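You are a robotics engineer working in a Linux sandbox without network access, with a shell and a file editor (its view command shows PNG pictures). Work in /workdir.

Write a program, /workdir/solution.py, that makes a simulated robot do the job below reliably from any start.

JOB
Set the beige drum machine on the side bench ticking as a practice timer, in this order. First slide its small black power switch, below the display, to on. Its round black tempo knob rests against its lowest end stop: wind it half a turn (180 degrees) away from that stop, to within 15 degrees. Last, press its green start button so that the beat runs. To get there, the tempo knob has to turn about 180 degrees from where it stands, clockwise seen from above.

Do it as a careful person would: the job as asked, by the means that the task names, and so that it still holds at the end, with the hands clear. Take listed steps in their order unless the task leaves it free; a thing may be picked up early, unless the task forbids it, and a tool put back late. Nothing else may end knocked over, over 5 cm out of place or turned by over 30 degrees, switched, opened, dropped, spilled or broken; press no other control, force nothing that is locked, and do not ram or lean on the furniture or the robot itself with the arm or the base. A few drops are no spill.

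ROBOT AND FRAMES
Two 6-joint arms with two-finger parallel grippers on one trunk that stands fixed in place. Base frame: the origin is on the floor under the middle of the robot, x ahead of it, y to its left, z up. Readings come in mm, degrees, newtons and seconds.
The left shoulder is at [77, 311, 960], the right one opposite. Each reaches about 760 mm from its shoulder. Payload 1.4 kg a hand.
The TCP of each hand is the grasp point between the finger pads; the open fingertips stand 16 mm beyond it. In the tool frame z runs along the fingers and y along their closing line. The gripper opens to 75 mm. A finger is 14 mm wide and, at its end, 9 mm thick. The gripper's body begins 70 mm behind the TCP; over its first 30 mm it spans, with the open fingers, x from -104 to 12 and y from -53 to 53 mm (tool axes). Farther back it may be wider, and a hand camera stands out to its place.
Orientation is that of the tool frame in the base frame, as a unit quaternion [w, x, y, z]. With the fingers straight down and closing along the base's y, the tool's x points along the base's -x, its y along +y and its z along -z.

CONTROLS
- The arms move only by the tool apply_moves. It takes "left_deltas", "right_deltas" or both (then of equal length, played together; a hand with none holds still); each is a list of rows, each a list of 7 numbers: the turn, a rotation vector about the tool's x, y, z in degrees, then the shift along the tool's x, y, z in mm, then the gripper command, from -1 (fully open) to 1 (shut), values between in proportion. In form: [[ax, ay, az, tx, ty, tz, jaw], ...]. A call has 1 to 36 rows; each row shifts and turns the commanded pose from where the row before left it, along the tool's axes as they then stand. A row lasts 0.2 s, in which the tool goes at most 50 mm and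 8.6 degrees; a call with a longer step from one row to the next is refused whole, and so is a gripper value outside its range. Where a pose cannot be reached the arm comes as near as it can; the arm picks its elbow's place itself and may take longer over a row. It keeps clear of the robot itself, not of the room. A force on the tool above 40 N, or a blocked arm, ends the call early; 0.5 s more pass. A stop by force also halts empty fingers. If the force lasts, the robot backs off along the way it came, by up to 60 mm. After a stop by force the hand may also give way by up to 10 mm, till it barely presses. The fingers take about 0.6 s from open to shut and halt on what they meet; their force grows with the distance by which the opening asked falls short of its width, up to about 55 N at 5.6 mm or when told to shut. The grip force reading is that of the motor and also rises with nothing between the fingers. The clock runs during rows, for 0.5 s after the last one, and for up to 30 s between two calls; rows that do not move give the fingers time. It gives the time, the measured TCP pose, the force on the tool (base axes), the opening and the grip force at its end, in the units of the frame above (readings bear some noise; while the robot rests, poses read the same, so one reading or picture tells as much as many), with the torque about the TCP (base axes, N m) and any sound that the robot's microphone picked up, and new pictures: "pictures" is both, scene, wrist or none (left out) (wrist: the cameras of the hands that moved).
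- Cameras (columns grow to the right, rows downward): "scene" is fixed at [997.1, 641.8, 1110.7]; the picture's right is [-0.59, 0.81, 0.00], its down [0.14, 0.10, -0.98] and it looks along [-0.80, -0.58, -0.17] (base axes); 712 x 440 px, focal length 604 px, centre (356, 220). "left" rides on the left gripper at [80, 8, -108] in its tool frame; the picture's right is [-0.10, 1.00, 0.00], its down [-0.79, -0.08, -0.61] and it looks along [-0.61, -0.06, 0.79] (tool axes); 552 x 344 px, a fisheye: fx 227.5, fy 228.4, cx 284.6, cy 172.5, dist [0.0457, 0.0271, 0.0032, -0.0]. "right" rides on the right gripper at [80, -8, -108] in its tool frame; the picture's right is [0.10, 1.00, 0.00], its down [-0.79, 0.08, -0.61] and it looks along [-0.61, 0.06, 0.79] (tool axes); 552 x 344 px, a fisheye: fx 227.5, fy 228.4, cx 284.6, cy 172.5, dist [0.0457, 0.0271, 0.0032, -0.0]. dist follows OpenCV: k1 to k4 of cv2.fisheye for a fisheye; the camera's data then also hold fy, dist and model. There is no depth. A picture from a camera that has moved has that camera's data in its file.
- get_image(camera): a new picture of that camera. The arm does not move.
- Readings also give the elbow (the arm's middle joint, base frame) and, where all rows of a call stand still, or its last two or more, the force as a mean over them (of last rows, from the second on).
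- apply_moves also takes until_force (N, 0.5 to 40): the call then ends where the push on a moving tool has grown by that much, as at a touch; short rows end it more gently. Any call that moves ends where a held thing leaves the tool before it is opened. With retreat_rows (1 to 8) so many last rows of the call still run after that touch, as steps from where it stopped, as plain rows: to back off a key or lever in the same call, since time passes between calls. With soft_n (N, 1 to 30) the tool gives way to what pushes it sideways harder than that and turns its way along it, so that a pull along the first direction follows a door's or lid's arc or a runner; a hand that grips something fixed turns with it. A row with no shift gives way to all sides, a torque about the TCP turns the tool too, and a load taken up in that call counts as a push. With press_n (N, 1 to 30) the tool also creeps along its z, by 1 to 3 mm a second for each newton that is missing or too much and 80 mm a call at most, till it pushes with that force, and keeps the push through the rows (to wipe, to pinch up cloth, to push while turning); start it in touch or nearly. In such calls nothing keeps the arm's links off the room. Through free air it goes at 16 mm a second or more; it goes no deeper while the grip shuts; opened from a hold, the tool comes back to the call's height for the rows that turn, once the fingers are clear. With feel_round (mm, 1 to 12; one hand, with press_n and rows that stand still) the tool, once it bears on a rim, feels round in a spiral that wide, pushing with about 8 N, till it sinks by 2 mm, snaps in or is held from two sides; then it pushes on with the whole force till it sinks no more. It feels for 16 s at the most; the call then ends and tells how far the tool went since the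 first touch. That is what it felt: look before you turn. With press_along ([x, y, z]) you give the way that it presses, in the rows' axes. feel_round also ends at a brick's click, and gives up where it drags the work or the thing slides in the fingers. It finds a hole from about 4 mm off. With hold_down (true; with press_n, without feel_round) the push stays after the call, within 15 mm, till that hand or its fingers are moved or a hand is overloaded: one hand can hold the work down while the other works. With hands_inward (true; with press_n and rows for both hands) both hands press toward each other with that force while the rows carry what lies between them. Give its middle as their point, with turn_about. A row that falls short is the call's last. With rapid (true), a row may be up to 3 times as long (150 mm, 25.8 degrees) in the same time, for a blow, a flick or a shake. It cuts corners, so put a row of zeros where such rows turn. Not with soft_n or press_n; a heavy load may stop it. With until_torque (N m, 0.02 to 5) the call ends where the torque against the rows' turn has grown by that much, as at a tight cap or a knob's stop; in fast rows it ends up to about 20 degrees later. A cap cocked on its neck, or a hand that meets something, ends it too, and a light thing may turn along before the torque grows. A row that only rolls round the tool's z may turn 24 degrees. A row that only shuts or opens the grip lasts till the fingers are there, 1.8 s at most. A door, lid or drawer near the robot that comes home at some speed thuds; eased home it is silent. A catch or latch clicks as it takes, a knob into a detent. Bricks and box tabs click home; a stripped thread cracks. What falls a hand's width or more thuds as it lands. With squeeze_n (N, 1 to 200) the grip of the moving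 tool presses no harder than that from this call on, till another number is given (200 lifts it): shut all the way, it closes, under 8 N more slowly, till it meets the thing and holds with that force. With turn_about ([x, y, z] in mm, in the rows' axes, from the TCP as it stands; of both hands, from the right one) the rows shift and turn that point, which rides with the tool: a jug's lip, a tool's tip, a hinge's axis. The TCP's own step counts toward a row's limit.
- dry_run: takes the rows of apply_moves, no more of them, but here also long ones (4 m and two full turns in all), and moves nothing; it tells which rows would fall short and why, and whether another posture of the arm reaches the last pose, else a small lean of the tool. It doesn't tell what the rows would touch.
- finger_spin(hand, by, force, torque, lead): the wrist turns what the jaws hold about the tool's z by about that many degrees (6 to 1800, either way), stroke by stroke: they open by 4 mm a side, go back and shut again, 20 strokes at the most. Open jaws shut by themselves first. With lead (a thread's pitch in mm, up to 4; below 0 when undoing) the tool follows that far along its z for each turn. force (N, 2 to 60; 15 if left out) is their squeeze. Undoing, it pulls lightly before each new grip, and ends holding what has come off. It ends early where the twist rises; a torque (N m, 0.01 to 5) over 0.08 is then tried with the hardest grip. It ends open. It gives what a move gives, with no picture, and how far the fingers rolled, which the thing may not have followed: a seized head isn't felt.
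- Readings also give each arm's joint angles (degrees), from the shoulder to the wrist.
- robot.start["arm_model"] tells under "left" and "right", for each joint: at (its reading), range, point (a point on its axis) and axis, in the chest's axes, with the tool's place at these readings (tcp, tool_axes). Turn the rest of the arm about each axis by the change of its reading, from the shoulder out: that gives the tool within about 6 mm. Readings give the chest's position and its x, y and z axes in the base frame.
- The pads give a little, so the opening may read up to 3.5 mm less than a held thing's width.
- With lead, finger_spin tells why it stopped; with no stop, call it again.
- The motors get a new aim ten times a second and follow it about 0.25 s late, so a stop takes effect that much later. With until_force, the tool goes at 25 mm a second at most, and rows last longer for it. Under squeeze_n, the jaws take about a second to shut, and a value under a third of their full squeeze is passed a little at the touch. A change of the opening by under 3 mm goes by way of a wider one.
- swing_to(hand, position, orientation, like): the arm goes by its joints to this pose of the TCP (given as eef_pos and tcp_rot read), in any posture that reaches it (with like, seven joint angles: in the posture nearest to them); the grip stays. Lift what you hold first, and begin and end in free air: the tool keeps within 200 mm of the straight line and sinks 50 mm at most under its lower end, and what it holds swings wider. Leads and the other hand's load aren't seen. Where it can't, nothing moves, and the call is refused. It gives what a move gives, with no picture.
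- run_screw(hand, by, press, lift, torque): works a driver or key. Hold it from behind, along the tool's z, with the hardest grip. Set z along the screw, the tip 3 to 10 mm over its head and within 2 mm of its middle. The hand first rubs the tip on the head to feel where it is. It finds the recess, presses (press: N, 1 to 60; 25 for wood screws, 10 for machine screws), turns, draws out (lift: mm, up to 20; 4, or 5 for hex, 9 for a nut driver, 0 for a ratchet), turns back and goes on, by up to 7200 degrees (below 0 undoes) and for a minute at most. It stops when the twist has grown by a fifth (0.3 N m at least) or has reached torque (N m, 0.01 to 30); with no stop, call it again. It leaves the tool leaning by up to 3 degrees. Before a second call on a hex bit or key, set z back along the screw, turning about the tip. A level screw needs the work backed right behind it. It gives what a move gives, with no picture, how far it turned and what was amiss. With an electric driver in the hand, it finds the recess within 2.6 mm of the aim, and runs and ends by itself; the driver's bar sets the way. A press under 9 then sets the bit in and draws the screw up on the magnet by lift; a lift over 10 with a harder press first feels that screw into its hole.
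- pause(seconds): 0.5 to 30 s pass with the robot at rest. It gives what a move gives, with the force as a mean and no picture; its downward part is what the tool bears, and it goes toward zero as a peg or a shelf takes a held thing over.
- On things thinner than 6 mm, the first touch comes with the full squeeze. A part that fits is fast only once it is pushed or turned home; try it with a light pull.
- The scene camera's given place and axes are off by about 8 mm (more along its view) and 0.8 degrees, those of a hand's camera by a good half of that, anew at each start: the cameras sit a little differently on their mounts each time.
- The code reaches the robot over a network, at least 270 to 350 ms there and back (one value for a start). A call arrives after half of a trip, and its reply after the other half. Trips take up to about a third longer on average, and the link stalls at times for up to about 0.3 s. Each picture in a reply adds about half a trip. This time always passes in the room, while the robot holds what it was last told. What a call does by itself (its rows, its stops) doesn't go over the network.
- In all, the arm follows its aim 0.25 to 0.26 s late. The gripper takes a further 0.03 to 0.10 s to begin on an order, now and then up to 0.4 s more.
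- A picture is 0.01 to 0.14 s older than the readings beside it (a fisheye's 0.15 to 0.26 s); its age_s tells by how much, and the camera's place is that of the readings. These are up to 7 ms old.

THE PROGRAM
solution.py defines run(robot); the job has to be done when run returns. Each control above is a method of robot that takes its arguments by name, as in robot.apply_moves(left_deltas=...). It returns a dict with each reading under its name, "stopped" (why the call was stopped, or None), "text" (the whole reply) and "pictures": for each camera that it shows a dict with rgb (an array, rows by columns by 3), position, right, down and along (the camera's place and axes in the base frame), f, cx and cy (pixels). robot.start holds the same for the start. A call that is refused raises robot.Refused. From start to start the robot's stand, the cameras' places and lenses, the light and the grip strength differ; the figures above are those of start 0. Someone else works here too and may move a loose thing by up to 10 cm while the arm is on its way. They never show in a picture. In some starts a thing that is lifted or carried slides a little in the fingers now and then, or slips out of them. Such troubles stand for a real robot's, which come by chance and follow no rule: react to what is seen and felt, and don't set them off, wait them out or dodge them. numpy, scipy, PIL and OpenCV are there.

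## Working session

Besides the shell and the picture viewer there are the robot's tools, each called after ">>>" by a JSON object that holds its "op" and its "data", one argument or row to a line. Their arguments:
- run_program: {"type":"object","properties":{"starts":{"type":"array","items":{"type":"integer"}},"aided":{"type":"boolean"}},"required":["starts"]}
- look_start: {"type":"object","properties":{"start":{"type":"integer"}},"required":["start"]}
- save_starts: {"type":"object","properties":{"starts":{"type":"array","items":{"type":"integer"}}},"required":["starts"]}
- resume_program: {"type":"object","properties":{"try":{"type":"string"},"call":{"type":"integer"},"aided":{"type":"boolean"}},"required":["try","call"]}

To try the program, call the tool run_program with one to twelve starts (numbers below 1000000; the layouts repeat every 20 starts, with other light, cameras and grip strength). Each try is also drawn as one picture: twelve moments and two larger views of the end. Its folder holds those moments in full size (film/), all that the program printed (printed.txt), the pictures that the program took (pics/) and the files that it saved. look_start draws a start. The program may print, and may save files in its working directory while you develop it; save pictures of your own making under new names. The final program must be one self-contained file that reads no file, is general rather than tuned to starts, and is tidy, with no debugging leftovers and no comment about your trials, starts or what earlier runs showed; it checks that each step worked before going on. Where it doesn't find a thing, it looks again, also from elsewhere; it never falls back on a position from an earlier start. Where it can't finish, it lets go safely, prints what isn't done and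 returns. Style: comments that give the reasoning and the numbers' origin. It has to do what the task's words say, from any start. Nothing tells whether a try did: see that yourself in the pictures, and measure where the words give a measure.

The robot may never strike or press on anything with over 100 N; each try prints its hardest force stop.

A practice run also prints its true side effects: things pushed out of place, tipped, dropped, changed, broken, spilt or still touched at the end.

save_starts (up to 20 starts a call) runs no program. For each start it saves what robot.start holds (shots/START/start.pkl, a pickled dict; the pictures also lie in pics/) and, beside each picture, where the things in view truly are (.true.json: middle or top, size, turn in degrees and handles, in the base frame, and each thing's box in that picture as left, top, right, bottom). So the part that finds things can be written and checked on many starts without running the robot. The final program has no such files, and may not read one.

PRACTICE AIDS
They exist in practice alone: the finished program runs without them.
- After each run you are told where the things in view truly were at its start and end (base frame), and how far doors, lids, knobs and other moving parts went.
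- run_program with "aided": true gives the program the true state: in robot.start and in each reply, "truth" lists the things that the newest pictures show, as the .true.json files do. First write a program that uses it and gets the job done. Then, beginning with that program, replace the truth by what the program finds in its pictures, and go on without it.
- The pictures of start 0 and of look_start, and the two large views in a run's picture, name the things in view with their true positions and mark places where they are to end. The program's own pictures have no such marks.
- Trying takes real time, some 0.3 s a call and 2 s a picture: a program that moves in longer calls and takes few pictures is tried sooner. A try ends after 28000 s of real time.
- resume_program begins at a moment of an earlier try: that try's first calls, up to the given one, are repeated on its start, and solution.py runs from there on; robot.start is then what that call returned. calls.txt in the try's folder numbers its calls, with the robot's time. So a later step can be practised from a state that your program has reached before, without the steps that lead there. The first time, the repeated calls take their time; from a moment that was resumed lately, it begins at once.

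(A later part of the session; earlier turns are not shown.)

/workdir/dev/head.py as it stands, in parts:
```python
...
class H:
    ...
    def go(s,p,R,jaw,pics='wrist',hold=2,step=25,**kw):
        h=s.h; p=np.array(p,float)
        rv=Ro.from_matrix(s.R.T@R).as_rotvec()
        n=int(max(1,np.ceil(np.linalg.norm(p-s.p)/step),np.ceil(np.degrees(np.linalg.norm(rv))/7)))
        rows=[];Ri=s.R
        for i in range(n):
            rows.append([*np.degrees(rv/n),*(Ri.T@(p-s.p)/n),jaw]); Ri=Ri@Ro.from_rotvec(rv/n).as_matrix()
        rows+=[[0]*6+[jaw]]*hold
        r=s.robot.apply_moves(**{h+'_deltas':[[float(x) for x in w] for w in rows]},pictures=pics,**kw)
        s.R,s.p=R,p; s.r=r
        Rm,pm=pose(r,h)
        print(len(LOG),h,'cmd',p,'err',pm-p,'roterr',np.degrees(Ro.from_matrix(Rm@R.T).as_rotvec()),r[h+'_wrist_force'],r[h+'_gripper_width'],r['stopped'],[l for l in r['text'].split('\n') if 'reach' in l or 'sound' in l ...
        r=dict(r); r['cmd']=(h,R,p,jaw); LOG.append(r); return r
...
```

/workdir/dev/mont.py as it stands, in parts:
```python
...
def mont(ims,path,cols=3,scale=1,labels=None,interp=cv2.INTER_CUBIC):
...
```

View /workdir/pics/z.png

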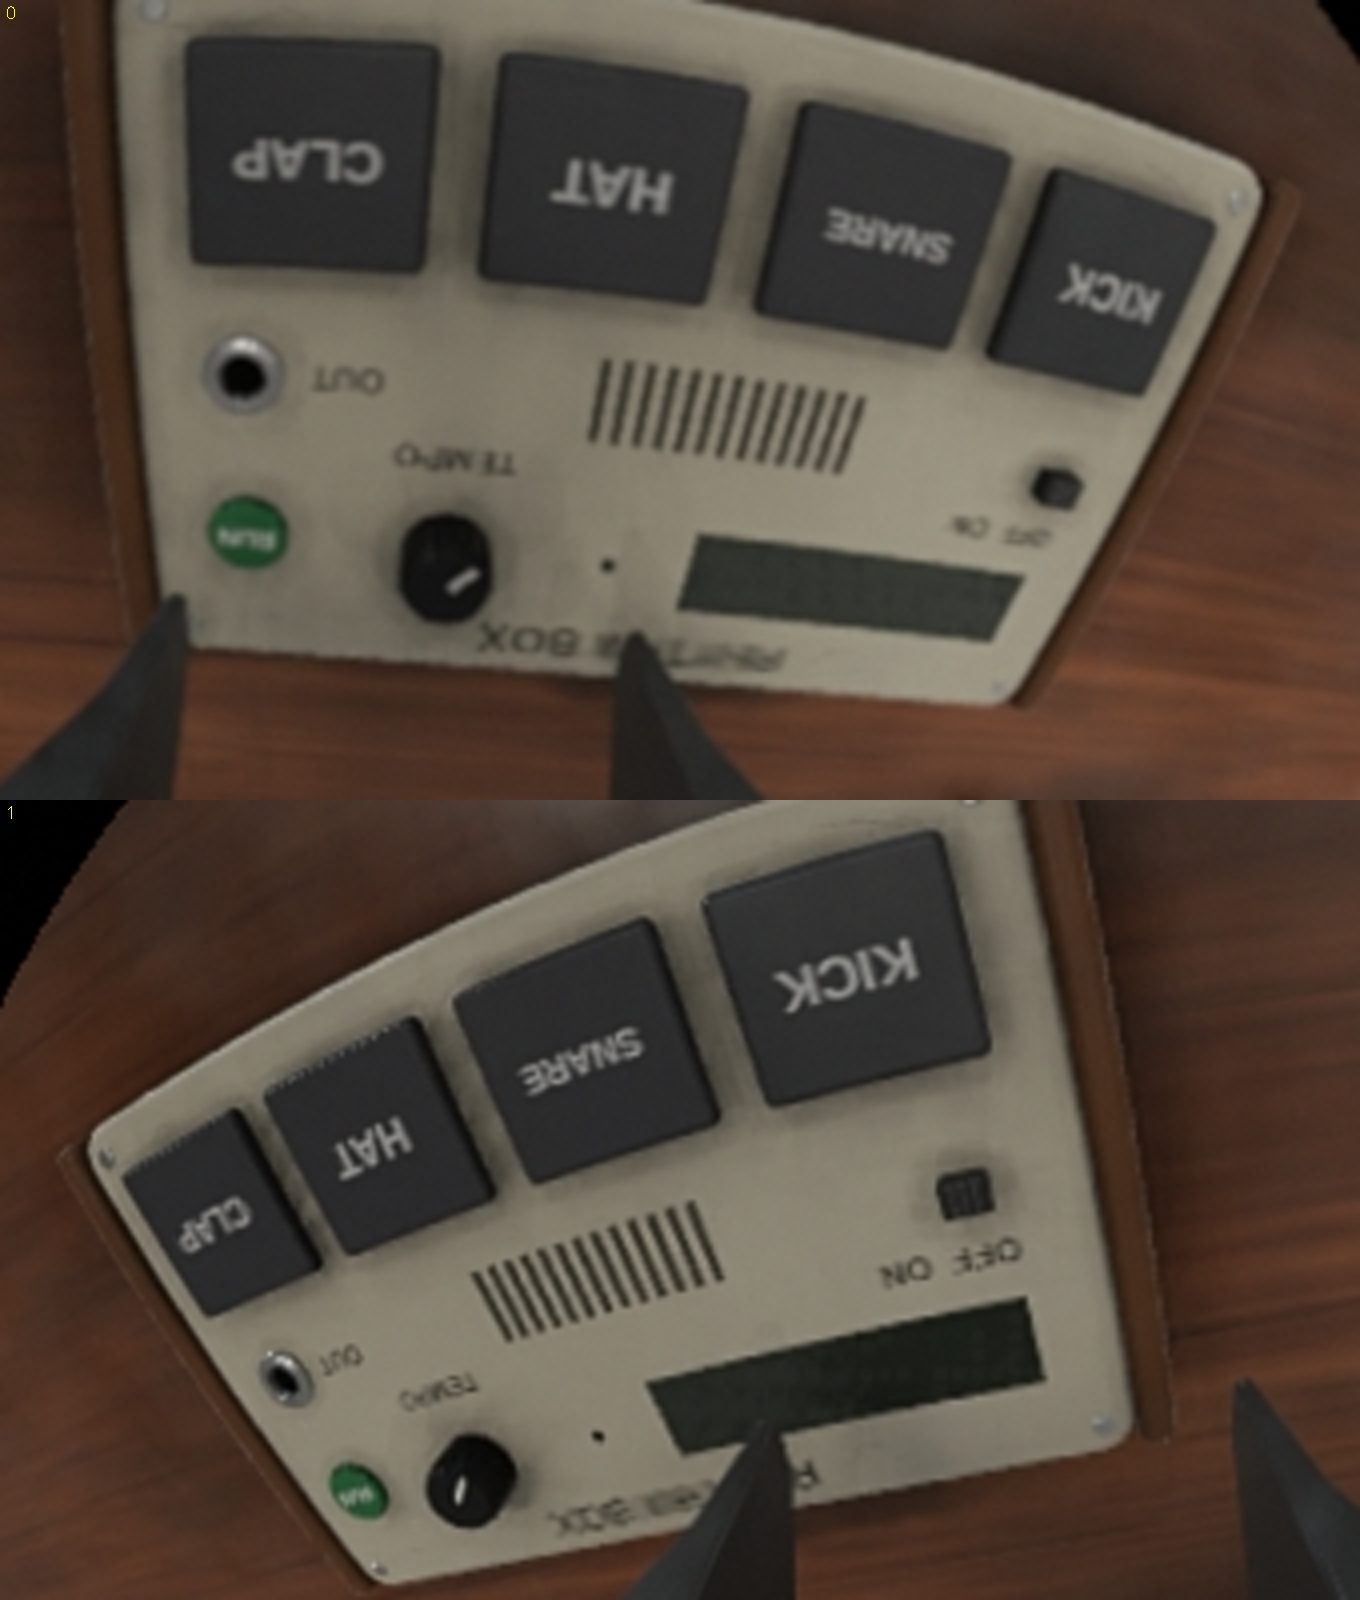

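View /workdir/pics/z2.png

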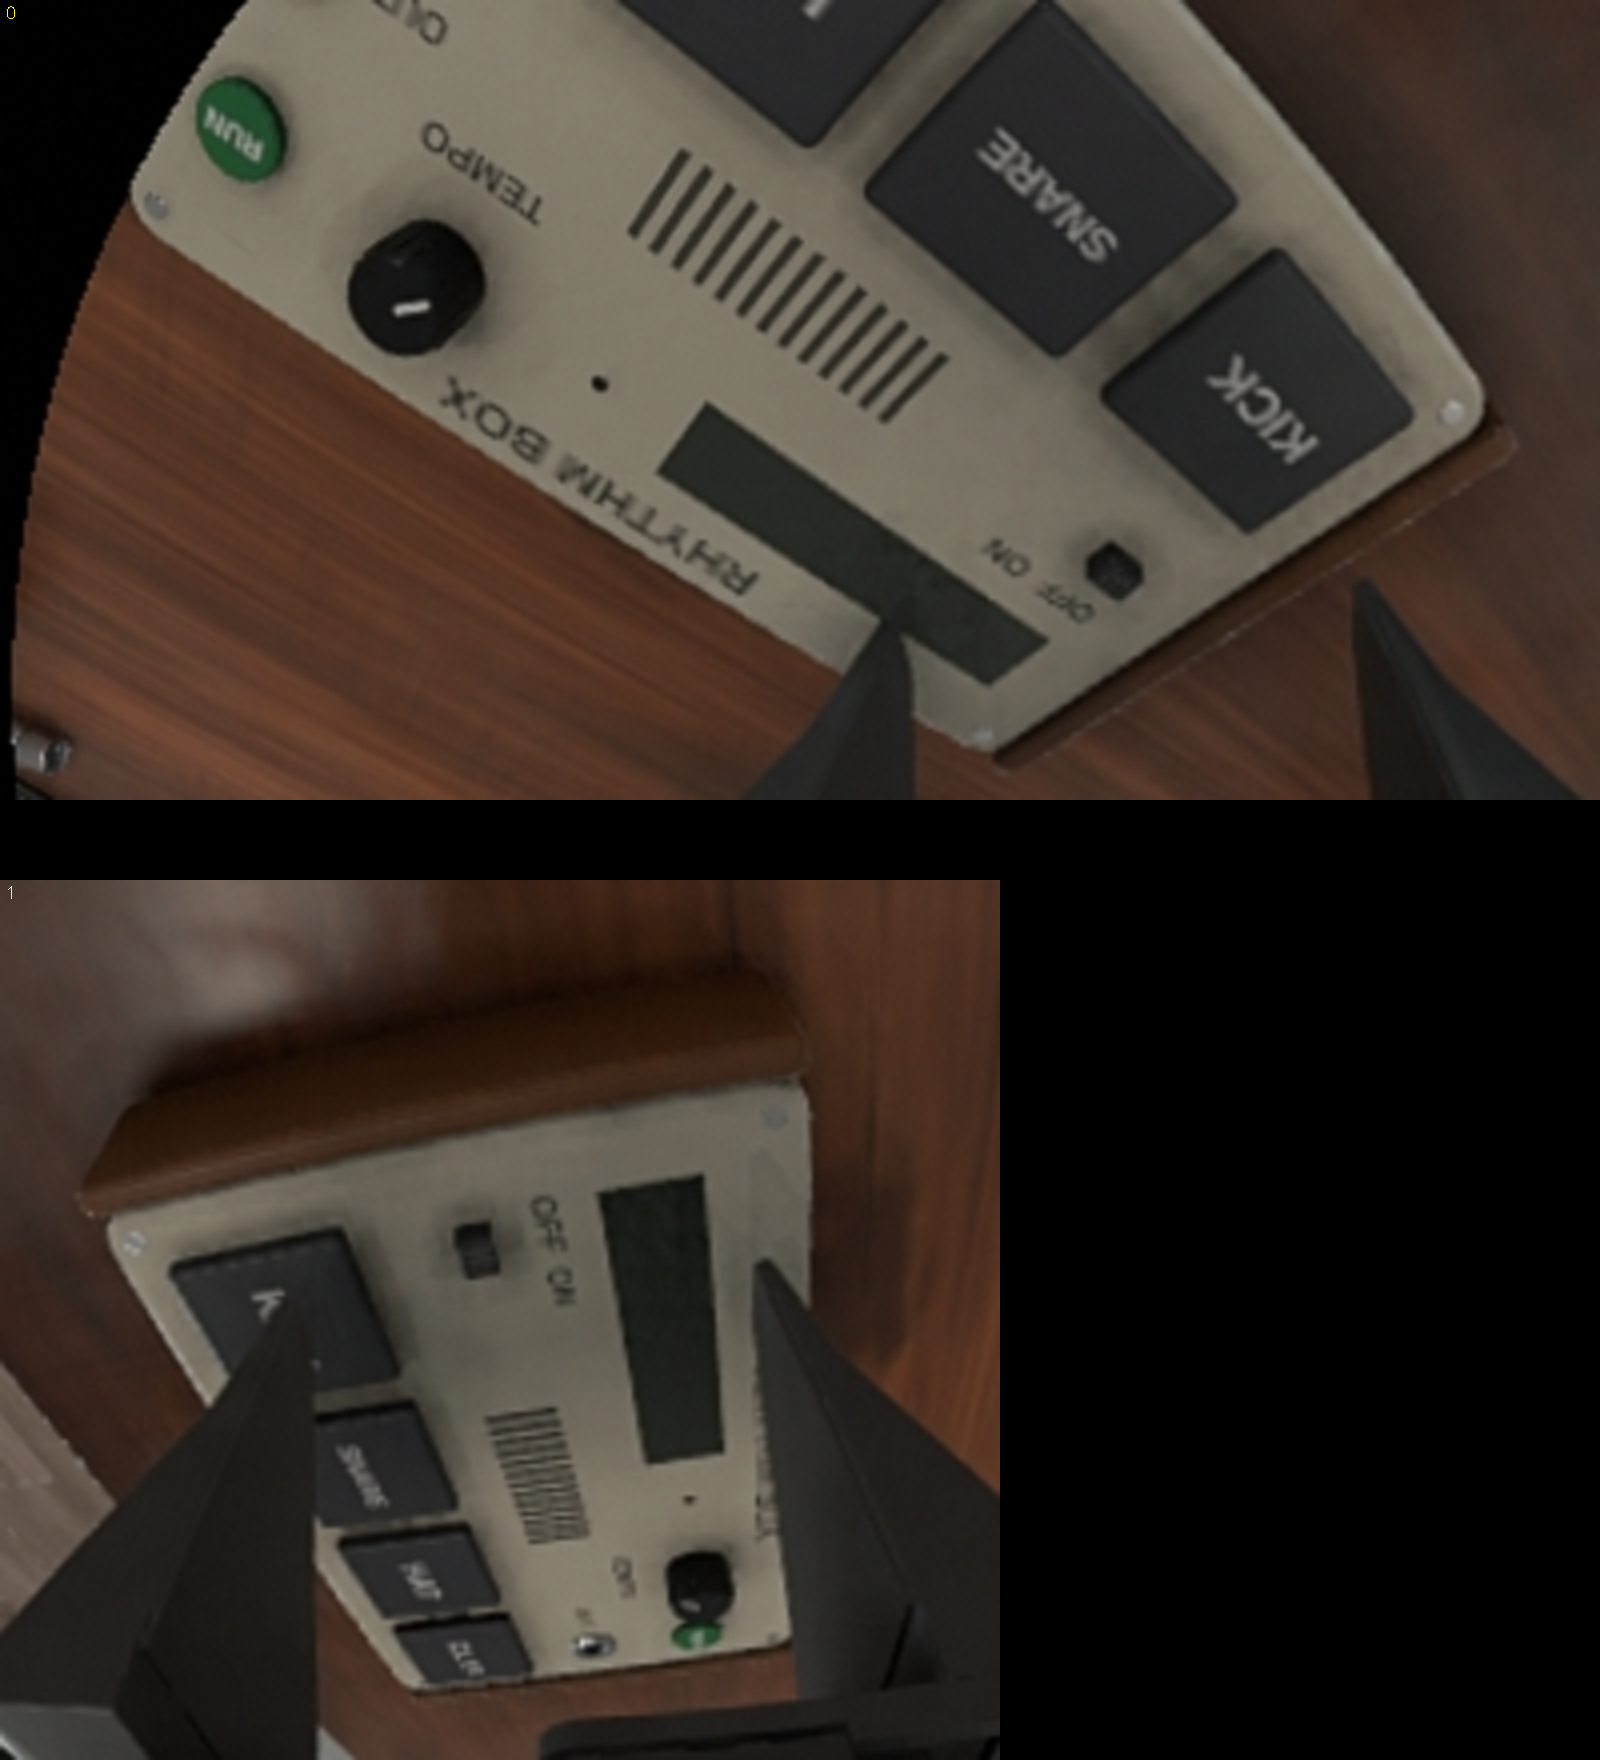

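```bash
cd /workdir; cat > dev/geo.py <<'E'
import numpy as np, cv2
from scipy.spatial.transform import Rotation as Ro
from scipy.optimize import least_squares
np.set_printoptions(precision=2,suppress=True,linewidth=200)
def proj(pic,P):
    r=np.hypot(P[...,0],P[...,1])+1e-9; t=np.arctan2(r,P[...,2]); k=pic['dist']
    d=t*(1+k[0]*t**2+k[1]*t**4+k[2]*t**6+k[3]*t**8)/r
    return np.stack([pic['cx']+pic['f']*d*P[...,0],pic['cy']+pic['fy']*d*P[...,1]],-1)
def T(R,p):
    M=np.eye(4); M[:3,:3]=R; M[:3,3]=p; return M
def ap(M,P): return np.asarray(P)@M[:3,:3].T+M[:3,3]
def cam(pic): return T(Ro.from_matrix(np.array([pic['right'],pic['down'],pic['along']]).T).as_matrix(),pic['position'])
def tw(x): return T(Ro.from_rotvec(x[:3]).as_matrix(),x[3:6])
inv=np.linalg.inv
def mach(x,y=0,yaw=-90,z=785): return T(Ro.from_euler('z',yaw,degrees=True).as_matrix(),[x,y,z])
def rect(pic,CM,z=0,s=6,box=(-120,120,-75,75)):
    X,Y=np.meshgrid(np.arange(box[0],box[1],1/s),np.arange(box[3],box[2],-1/s))
    uv=proj(pic,ap(CM,np.stack([X,Y,0*X+z],-1))).astype(np.float32)
    return cv2.remap(pic['rgb'],uv[...,0],uv[...,1],cv2.INTER_CUBIC)
E
cat > dev/a1.py <<'E'
import sys; sys.path.insert(0,'dev')
from geo import *; from mont import *
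import pickle
L=pickle.load(open('runs/003_start1/log.pkl','rb'))
P=np.array([[69,-36,4.5],[23,-36,4.5],[-23,-36,4.5],[-69,-36,4.5],[80,34,2.5],[42,36,14],[-78,4,6]])
out=[]
for i,off,uv in [(7,(180,0),[(308,162),(613,186),(889,236),(1110,294),(247,537),(444,580),(1060,490)]),(26,(30,-200),[(215,1228),(375,1148),(582,1062),(848,975),(357,1494),(465,1488),(963,1197)])]:
    pic=L[i]['pictures'][L[i]['cmd'][0]]; uv=(np.array(uv)+.5)/4-.5+off
    CM0=inv(cam(pic))@mach(410)
    r=least_squares(lambda x:(proj(pic,ap(CM0@tw(x),P))-uv).ravel(),np.zeros(6)); print(np.degrees(r.x[:3]),r.x[3:],r.fun)
    im=rect(pic,CM0@tw(r.x))
    for x in range(-120,120,10): cv2.line(im,((x+120)*6,0),((x+120)*6,900),(255,255,0) if x==0 else (80,120,160),1); cv2.putText(im,str(x),((x+120)*6,35),0,.4,(255,255,255))
    for y in range(-70,80,10): cv2.line(im,(0,(75-y)*6),(1440,(75-y)*6),(255,255,0) if y==0 else (80,120,160),1); cv2.putText(im,str(y),(0,(75-y)*6),0,.4,(255,255,255))
    out.append(im)
mont(out,'pics/z.png',1)
E
python3 dev/a1.py
```

```text
[-1.49  0.55  1.52] [-4.63  7.12 -3.36] [-0.69 -0.36  0.11  0.12  0.   -0.03 -0.25 -0.27  0.59 -1.64  0.55  1.96 -0.31  0.19]
[-2.48 -3.07  6.25] [10.44 11.25 -1.58] [-0.51 -0.5  -0.22  0.01  0.71 -0.14 -0.26  0.6   0.9  -1.27 -0.31  2.02 -0.24 -0.78]
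```

View /workdir/pics/z.png

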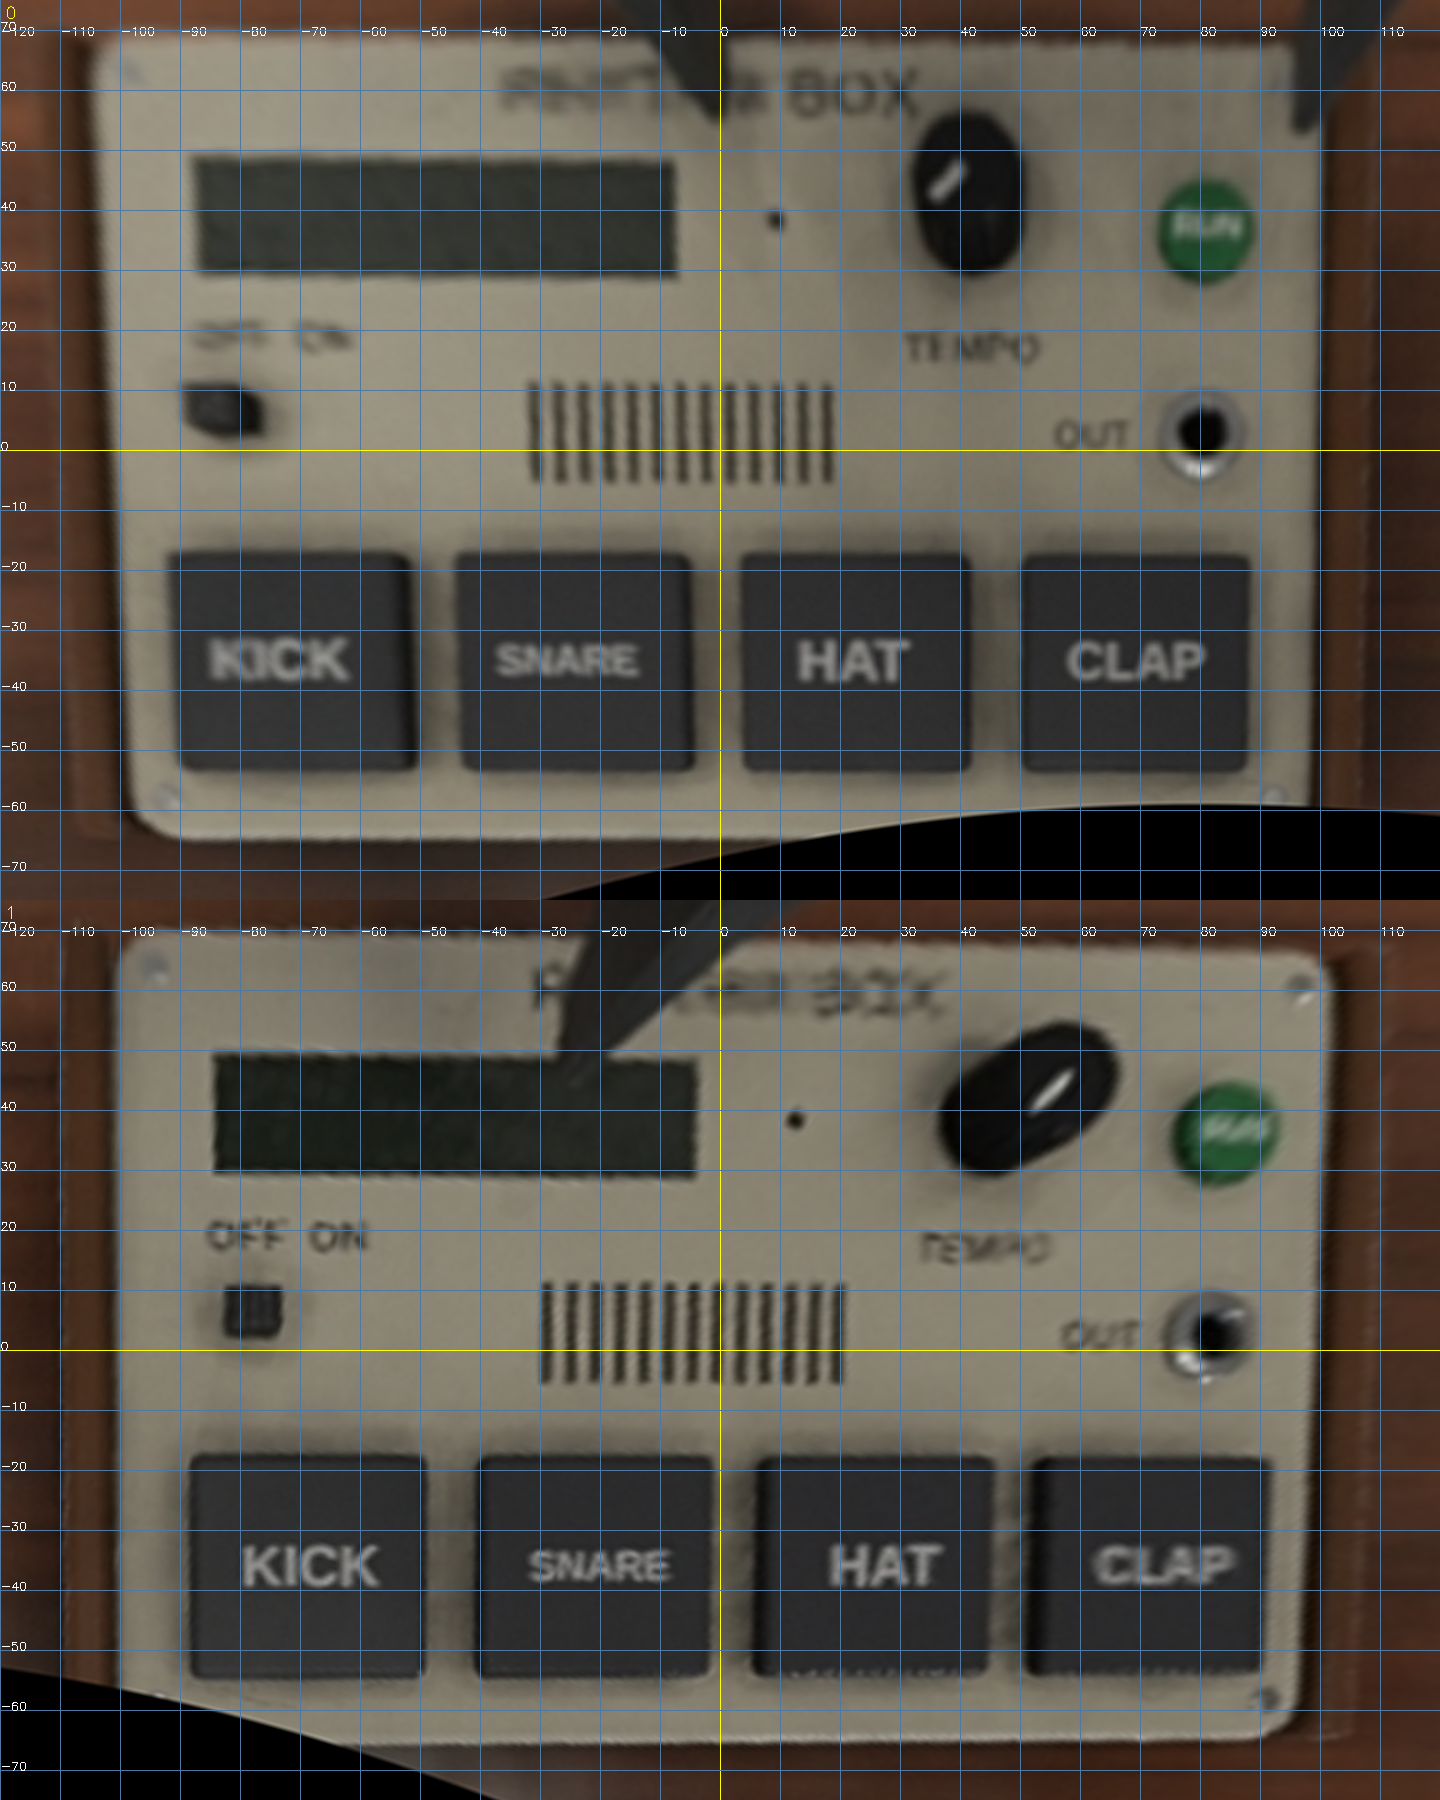

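```bash
cd /workdir; cat > dev/track.py <<'E'
from geo import *
from scipy.ndimage import map_coordinates, gaussian_filter1d
PAR=dict(padx=18,pady=18,padh=4.5,dx=-44,dy=38,dhx=39,dhy=9.5,dh=0.2,gx=-5,gy=2,ghy=8,ghx=24.8,kr=8.7,kh=14,br=7.5,bh=2.5,sx=4.5,sy=3.5,sh=6,far=65,farh=0,side=100,sideh=0,kx=42,ky=36,bx=80,by=34,swx=-78,swy=4)
def box(c,hx,hy,h,eye,step=4,inset=2):
    P,N=[],[]
    for n,t,a,b in [((1,0),(0,1),hx,hy),((-1,0),(0,1),hx,hy),((0,1),(1,0),hy,hx),((0,-1),(1,0),hy,hx)]:
        k=2 if b<6 else 5 if b<12 else 9 if b<25 else 17
        s=np.linspace(-(b-inset),b-inset,k)
        xy=np.array(c)+np.array(n)*a+s[:,None]*t
        z=np.where((eye[:2]-xy)@n>0,0,h)
        P.append(np.c_[xy,z]); N.append(np.tile([*n,0],(k,1)))
    return np.vstack(P),np.vstack(N)
def cyl(c,r,h,eye,k=20):
    a=np.arange(k)*2*np.pi/k; n=np.c_[np.cos(a),np.sin(a)]; xy=np.array(c)+r*n
    return np.c_[xy,np.where(((eye[:2]-xy)*n).sum(1)>0,0,h)],np.c_[n,0*a]
def model(p,eye,sw=0):
    parts=[box((x,-36),p['padx'],p['pady'],p['padh'],eye,inset=3) for x in (-69,-23,23,69)]
    parts.append(box((p['dx'],p['dy']),p['dhx'],p['dhy'],p['dh'],eye))
    parts.append(cyl((p['kx'],p['ky']),p['kr'],p['kh'],eye))
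    parts.append(cyl((p['bx'],p['by']),p['br'],p['bh'],eye))
    parts.append(box((p['swx']+sw,p['swy']),p['sx'],p['sy'],p['sh'],eye))
    s=np.linspace(-90,90,19); parts.append((np.c_[s,0*s+p['far'],0*s+p['farh']],np.tile([0,-1,0],(19,1))))
    s=np.linspace(-55,55,12)
    for g in (-1,1): parts.append((np.c_[0*s+g*p['side'],s,0*s+p['sideh']],np.tile([-g,0,0],(12,1))))
    ids=np.concatenate([[i]*len(a[0]) for i,a in enumerate(parts)])
    return np.vstack([a[0] for a in parts]),np.vstack([a[1] for a in parts]).astype(float),ids
def normals(pic,CM,P,N):
    uv=proj(pic,ap(CM,P)); t=proj(pic,ap(CM,P+.5*np.cross([0,0,1],N)))-uv; o=proj(pic,ap(CM,P+.5*N))-uv
    n=np.c_[t[:,1],-t[:,0]]; n/=np.linalg.norm(n,axis=1)[:,None]; n*=np.sign((n*o).sum(1))[:,None]
    return uv,n
def find(img,uv,n,reach):
    s=np.arange(-reach-2,reach+2.01,.25)
    q=uv[:,None]+s[None,:,None]*n[:,None]; t=np.c_[-n[:,1],n[:,0]][:,None]
    prof=np.mean([map_coordinates(img,[(q+k*t)[...,1],(q+k*t)[...,0]],order=1,cval=np.nan) for k in (-.7,0,.7)],0)
    ok=np.isfinite(prof).all(1); prof=np.nan_to_num(prof)
    g=gaussian_filter1d(prof,2.4,axis=1,order=1,mode='nearest')*4
    k=np.argmax((g*np.exp(-.5*(s/(1.2*reach))**2))[:,8:-8],1)+8
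    r=np.arange(len(k))
    for _ in range(2): k=np.clip(k+(g[r,k+1]>g[r,k])*1-(g[r,k-1]>g[r,k])*1,7,len(s)-8)
    a,b,c=g[r,k-1],g[r,k],g[r,k+1]
    d=s[k]+.25*np.clip(.5*(a-c)/np.minimum(a-2*b+c,-1e-9),-1,1)
    lo,hi=prof[r,k-7],prof[r,k+7]
    ok&=(hi>1.45*lo+4)&(lo>3)
    return d,ok
def track(pic,CM,p=PAR,sched=(8,5,3,2,2)):
    img=pic['rgb'][...,0].astype(np.float32)*.7+pic['rgb'][...,2]*.3
    for reach in sched:
        eye=inv(CM)[:3,3]; P,N,ids=model(p,eye); uv,n=normals(pic,CM,P,N); d,ok=find(img,uv,n,reach)
        q=uv+d[:,None]*n
        f=lambda x:((proj(pic,ap(CM@tw(x),P))-q)*n).sum(1)[ok]+x[6]
        r=least_squares(f,np.zeros(7),loss='cauchy',f_scale=reach/6,x_scale=[.01]*3+[1]*4); CM=CM@tw(r.x)
    return CM,dict(q=q,n=n,ok=ok,res=r.fun,eye=eye,ids=ids,bias=r.x[6])
def draw(pic,CM,p=PAR,s=3,info=None):
    im=cv2.resize(pic['rgb'],None,fx=s,fy=s,interpolation=cv2.INTER_CUBIC)
    P,N,_=model(p,inv(CM)[:3,3])
    for k,u in enumerate(proj(pic,ap(CM,P))): cv2.circle(im,tuple(int(round(v)) for v in ((u+.5)*s-.5)),1,(255,255,0) if info is None or info['ok'][k] else (255,0,0),-1)
    return im
E
cat > dev/a2.py <<'E'
import sys; sys.path.insert(0,'dev')
from track import *; from mont import *
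import pickle, itertools
L=pickle.load(open('runs/003_start1/log.pkl','rb'))
V=[]
corr={'right':tw(np.r_[np.radians([-1.49,.55,1.52]),-4.63,7.12,-3.36]),'left':tw(np.r_[np.radians([-2.48,-3.07,6.25]),10.44,11.25,-1.58])}
for i,r in enumerate(L):
    if 'cmd' not in r or not r['pictures']: continue
    h=r['cmd'][0]; pic=r['pictures'][h]; best=None
    for c,dx,dy in itertools.product([corr[h],np.eye(4)],[0,-10,10],[0,-10,10]):
        CM,info=track(pic,inv(cam(pic))@mach(410)@c@tw(np.r_[0,0,0,dx,dy,0]),sched=(12,8,5,3,2))
        sc=(abs(info['res'])<.6).sum()
        if best is None or sc>best[0]: best=(sc,CM,info)
        if sc>190: break
    print(i,best[0],best[2]['ok'].sum(),np.median(abs(best[2]['res'])).round(2),best[2]['bias'].round(2))
    V.append([i,pic,best[1]])
pickle.dump(V,open('dev/views1.pkl','wb'))
mont([draw(v[1],v[2],s=1) for v in V],'pics/z.png',4,labels=[v[0] for v in V])
E
python3 dev/a2.py
```

```text
2 211 275 0.26 -0.33
3 180 278 0.27 -0.53
4 170 271 0.34 -0.69
5 152 235 0.29 -0.65
6 167 262 0.27 -0.62
7 170 277 0.33 -0.28
8 135 234 0.3 0.47
9 159 251 0.3 -0.13
10 151 203 0.2 -0.52
11 123 217 0.46 -0.25
12 164 244 0.27 -0.43
13 110 203 0.53 -0.19
14 114 182 0.34 -0.1
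15 128 236 0.42 -0.24
16 141 242 0.44 -0.31
17 147 254 0.42 -0.11
18 154 249 0.31 -0.09
19 159 265 0.37 -0.24
22 253 270 0.18 -0.2
23 186 274 0.34 -0.4
24 190 261 0.38 -0.44
25 173 263 0.27 -0.34
26 185 272 0.31 -0.11
27 126 187 0.36 -0.01
28 156 225 0.26 -0.34
29 129 194 0.33 -0.26
30 180 256 0.27 -0.36
31 182 260 0.29 -0.36
32 188 263 0.28 -0.36
33 189 264 0.31 -0.35
34 198 263 0.26 -0.35
```

View /workdir/pics/z.png

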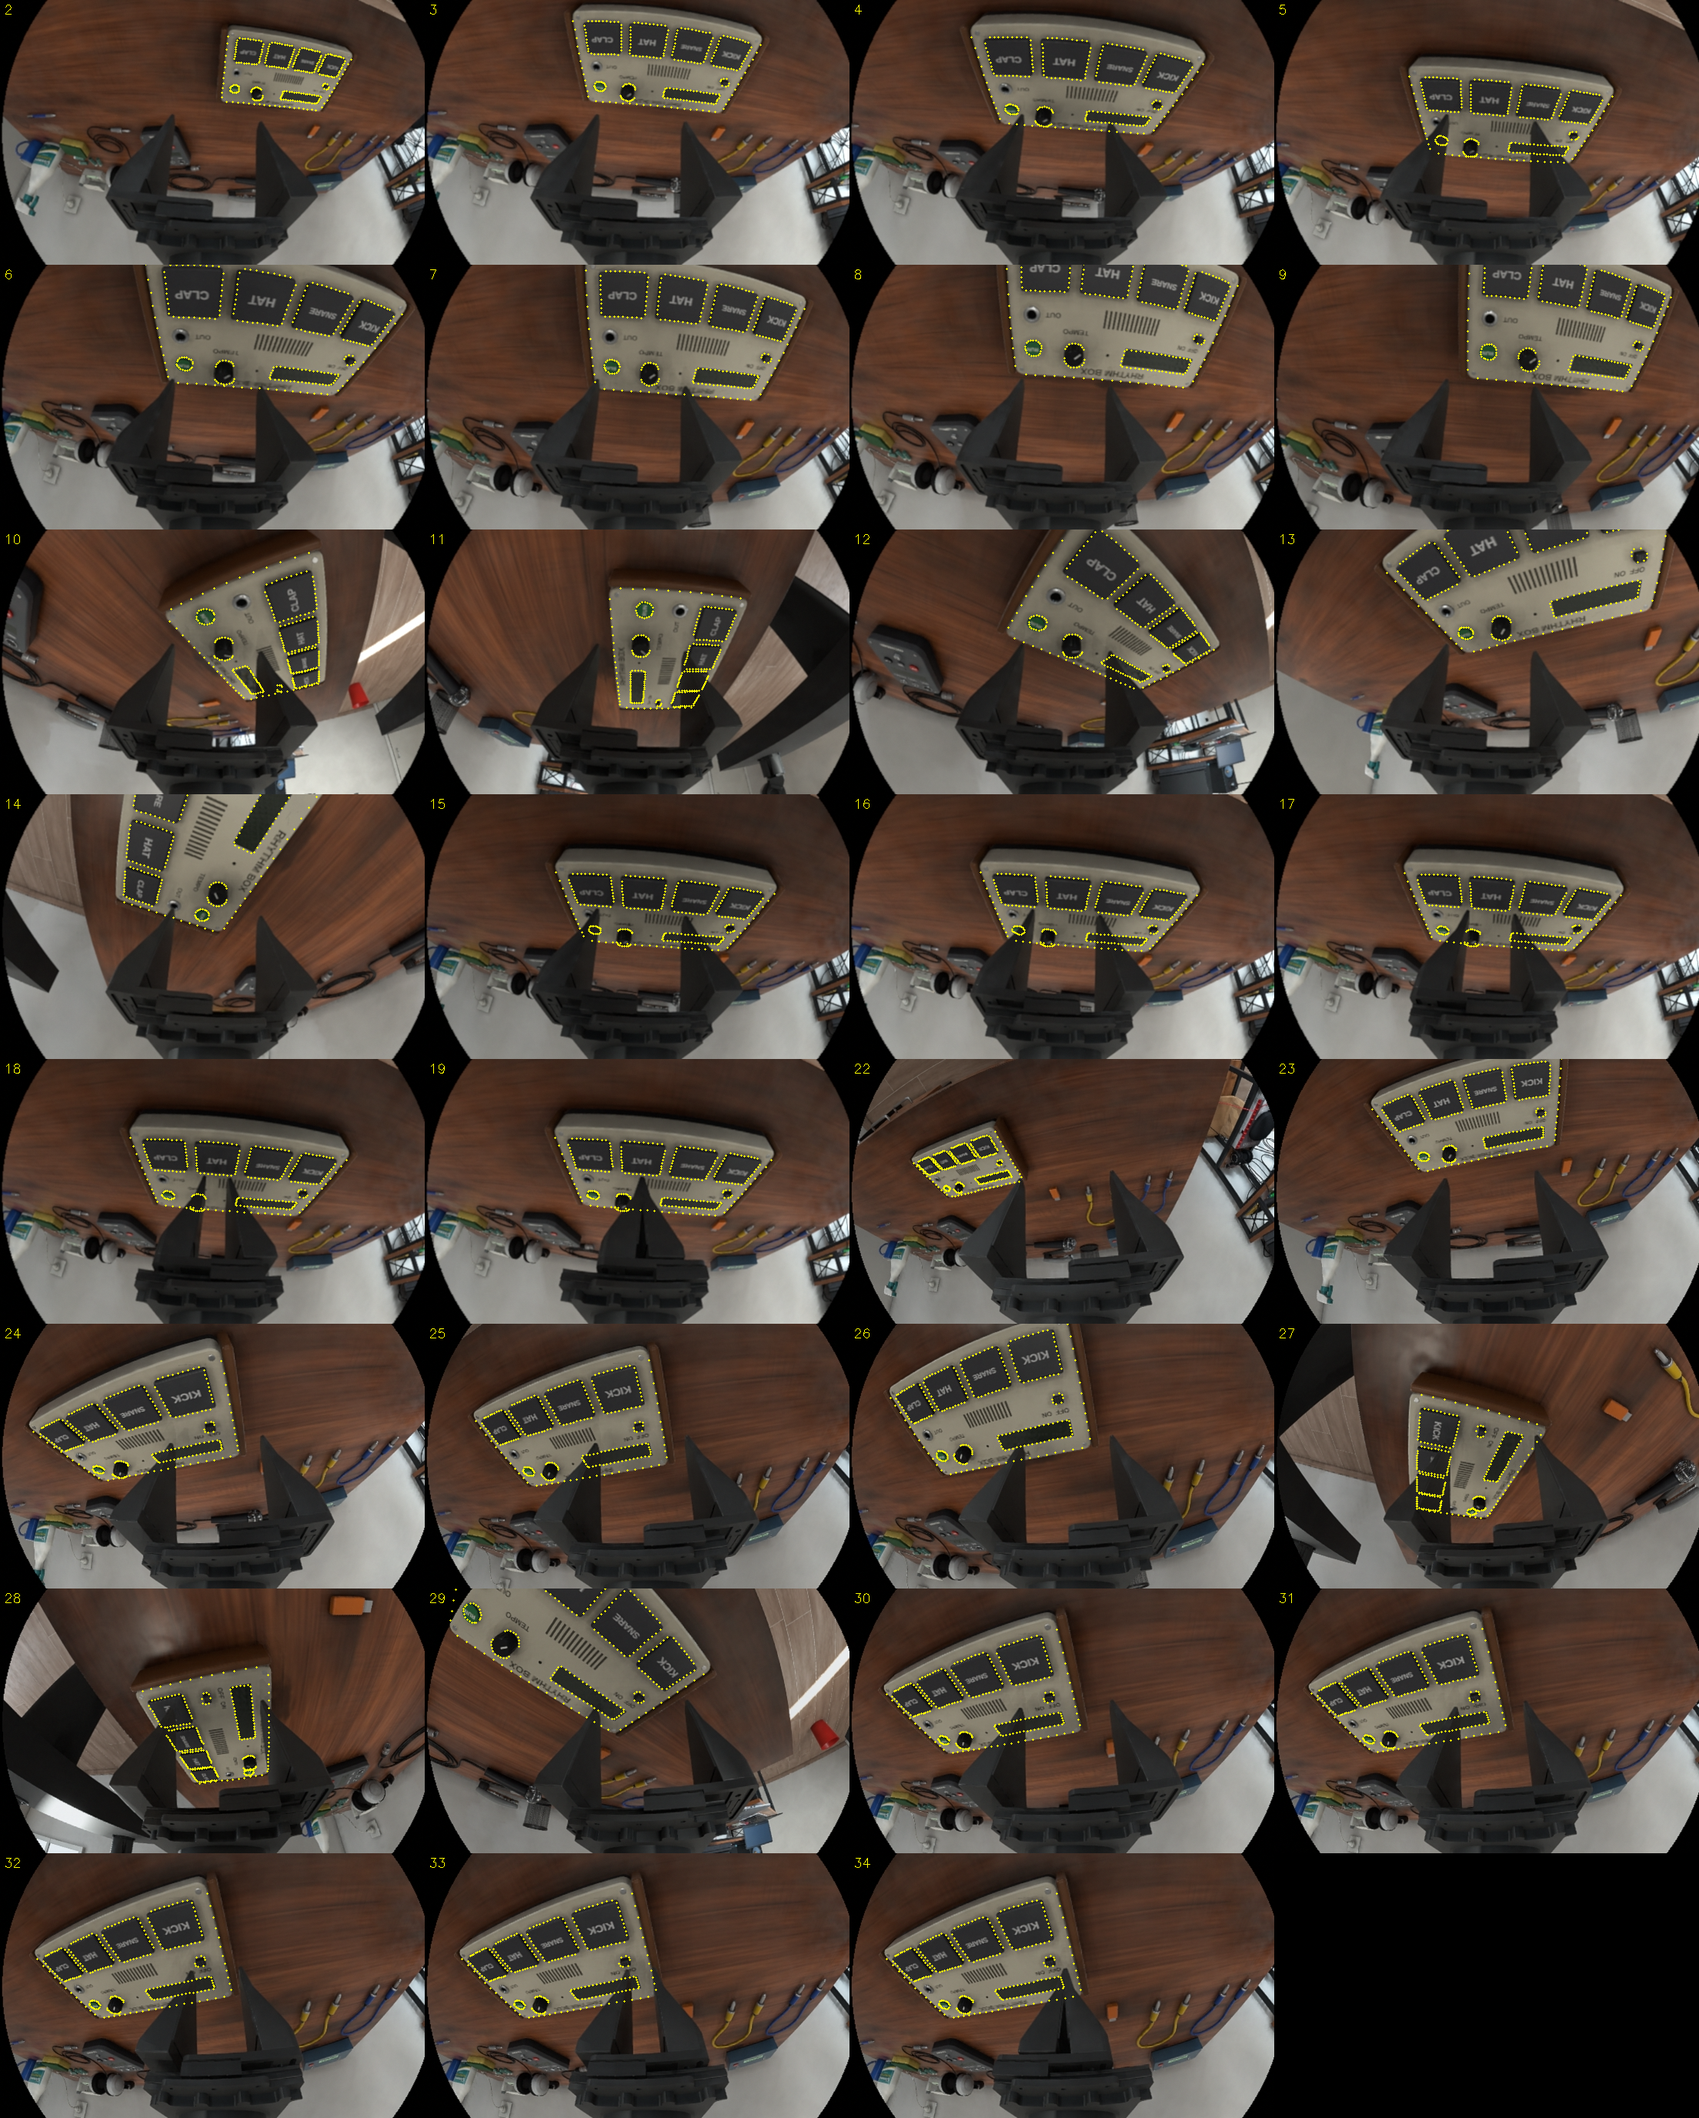

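```bash
cd /workdir; cat > dev/ba.py <<'E'
import sys; sys.path.insert(0,'dev')
from track import *; from mont import *
import pickle
from scipy.sparse import lil_matrix
V=pickle.load(open('dev/views1.pkl','rb'))
V=[v for v in V if v[0] not in (16,17,18,31,32,33)]
p=dict(PAR)
keys=[k for k in p if k not in ('gx','gy','ghy','ghx','dh')]
for free_k in (0,0,1):
    I=[]
    for v in V:
        v[2],info=track(v[1],v[2],p,(3,2,2)); I.append(info)
    nk=len(keys)
    def f(x):
        pp=dict(p); pp.update(zip(keys,x[:nk])); out=[]
        for j,(v,info) in enumerate(zip(V,I)):
            y=x[nk+10+6*j:nk+16+6*j]; P,N,_=model(pp,info['eye']); pic=dict(v[1]); e=x[nk:nk+5] if v[0]<21 else x[nk+5:nk+10]
            if free_k: pic['f']+=e[1]; pic['fy']+=e[2]; pic['cx']+=e[3]; pic['cy']+=e[4]
            out.append(((proj(pic,ap(v[2]@tw(y),P))-info['q'])*info['n']).sum(1)[info['ok']]+e[0])
        return np.concatenate(out)
    x0=np.r_[[p[k] for k in keys],np.zeros(10+6*len(V))]
    S=lil_matrix((len(f(x0)),len(x0))); S[:,:nk+10]=1; o=0
    for j,info in enumerate(I): m=info['ok'].sum(); S[o:o+m,nk+10+6*j:nk+16+6*j]=1; o+=m
    x=x0.copy()
    from scipy.optimize._numdiff import approx_derivative, group_columns
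    G=group_columns(S.tocsc())
    for it in range(6):
        r=f(x); J=approx_derivative(f,x,method='2-point',abs_step=1e-5,sparsity=(S.tocsc(),G)).toarray(); w=1/(1+(r/.25)**2)
        x-=np.linalg.solve(J.T@(J*w[:,None])+1e-4*np.eye(len(x)),J.T@(w*r))
    print(np.median(abs(f(x))),{k:round(float(a),2) for k,a in zip(keys,x)},x[nk:nk+10])
    if not free_k:
        p.update(zip(keys,x[:nk]))
        for j,v in enumerate(V): v[2]=v[2]@tw(x[nk+10+6*j:nk+16+6*j])
pickle.dump((p,V),open('dev/ba1.pkl','wb'))
E
time python3 dev/ba.py
```

```text
0.09867624594170443 {'padx': 18.78, 'pady': 17.86, 'padh': 3.03, 'dx': -44.81, 'dy': 35.81, 'dhx': 38.94, 'dhy': 9.48, 'kr': 8.39, 'kh': 12.48, 'br': 7.81, 'bh': 2.34, 'sx': 4.33, 'sy': 3.31, 'sh': 4.99, 'far': 64.31, 'farh': -0.58, 'side': 99.03, 'sideh': -0.88, 'kx': 42.06, 'ky': 35.57, 'bx': 80.1, 'by': 33.9, 'swx': -77.92, 'swy': 3.95} [-0.26  0.    0.    0.    0.   -0.17  0.    0.    0.    0.  ]
0.09761083236369661 {'padx': 18.8, 'pady': 17.86, 'padh': 2.98, 'dx': -44.81, 'dy': 35.76, 'dhx': 38.93, 'dhy': 9.47, 'kr': 8.5, 'kh': 12.28, 'br': 7.85, 'bh': 2.31, 'sx': 4.35, 'sy': 3.31, 'sh': 4.99, 'far': 64.29, 'farh': -0.63, 'side': 99.0, 'sideh': -0.9, 'kx': 42.09, 'ky': 35.6, 'bx': 80.08, 'by': 33.86, 'swx': -77.89, 'swy': 3.93} [-0.25  0.    0.    0.    0.   -0.16  0.    0.    0.    0.  ]
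0.09623138825483506 {'padx': 18.8, 'pady': 17.88, 'padh': 2.99, 'dx': -44.8, 'dy': 35.74, 'dhx': 38.89, 'dhy': 9.47, 'kr': 8.52, 'kh': 12.29, 'br': 7.85, 'bh': 2.33, 'sx': 4.36, 'sy': 3.33, 'sh': 4.97, 'far': 64.28, 'farh': -0.67, 'side': 98.97, 'sideh': -0.94, 'kx': 42.0, 'ky': 35.62, 'bx': 79.95, 'by': 33.89, 'swx': -77.87, 'swy': 3.96} [-0.26  0.86  0.37 -0.93 -0.51 -0.17 -0.02 -0.38 -0.66 -0.7 ]
real	0m45.775s
user	0m47.730s
sys	0m0.220s
```

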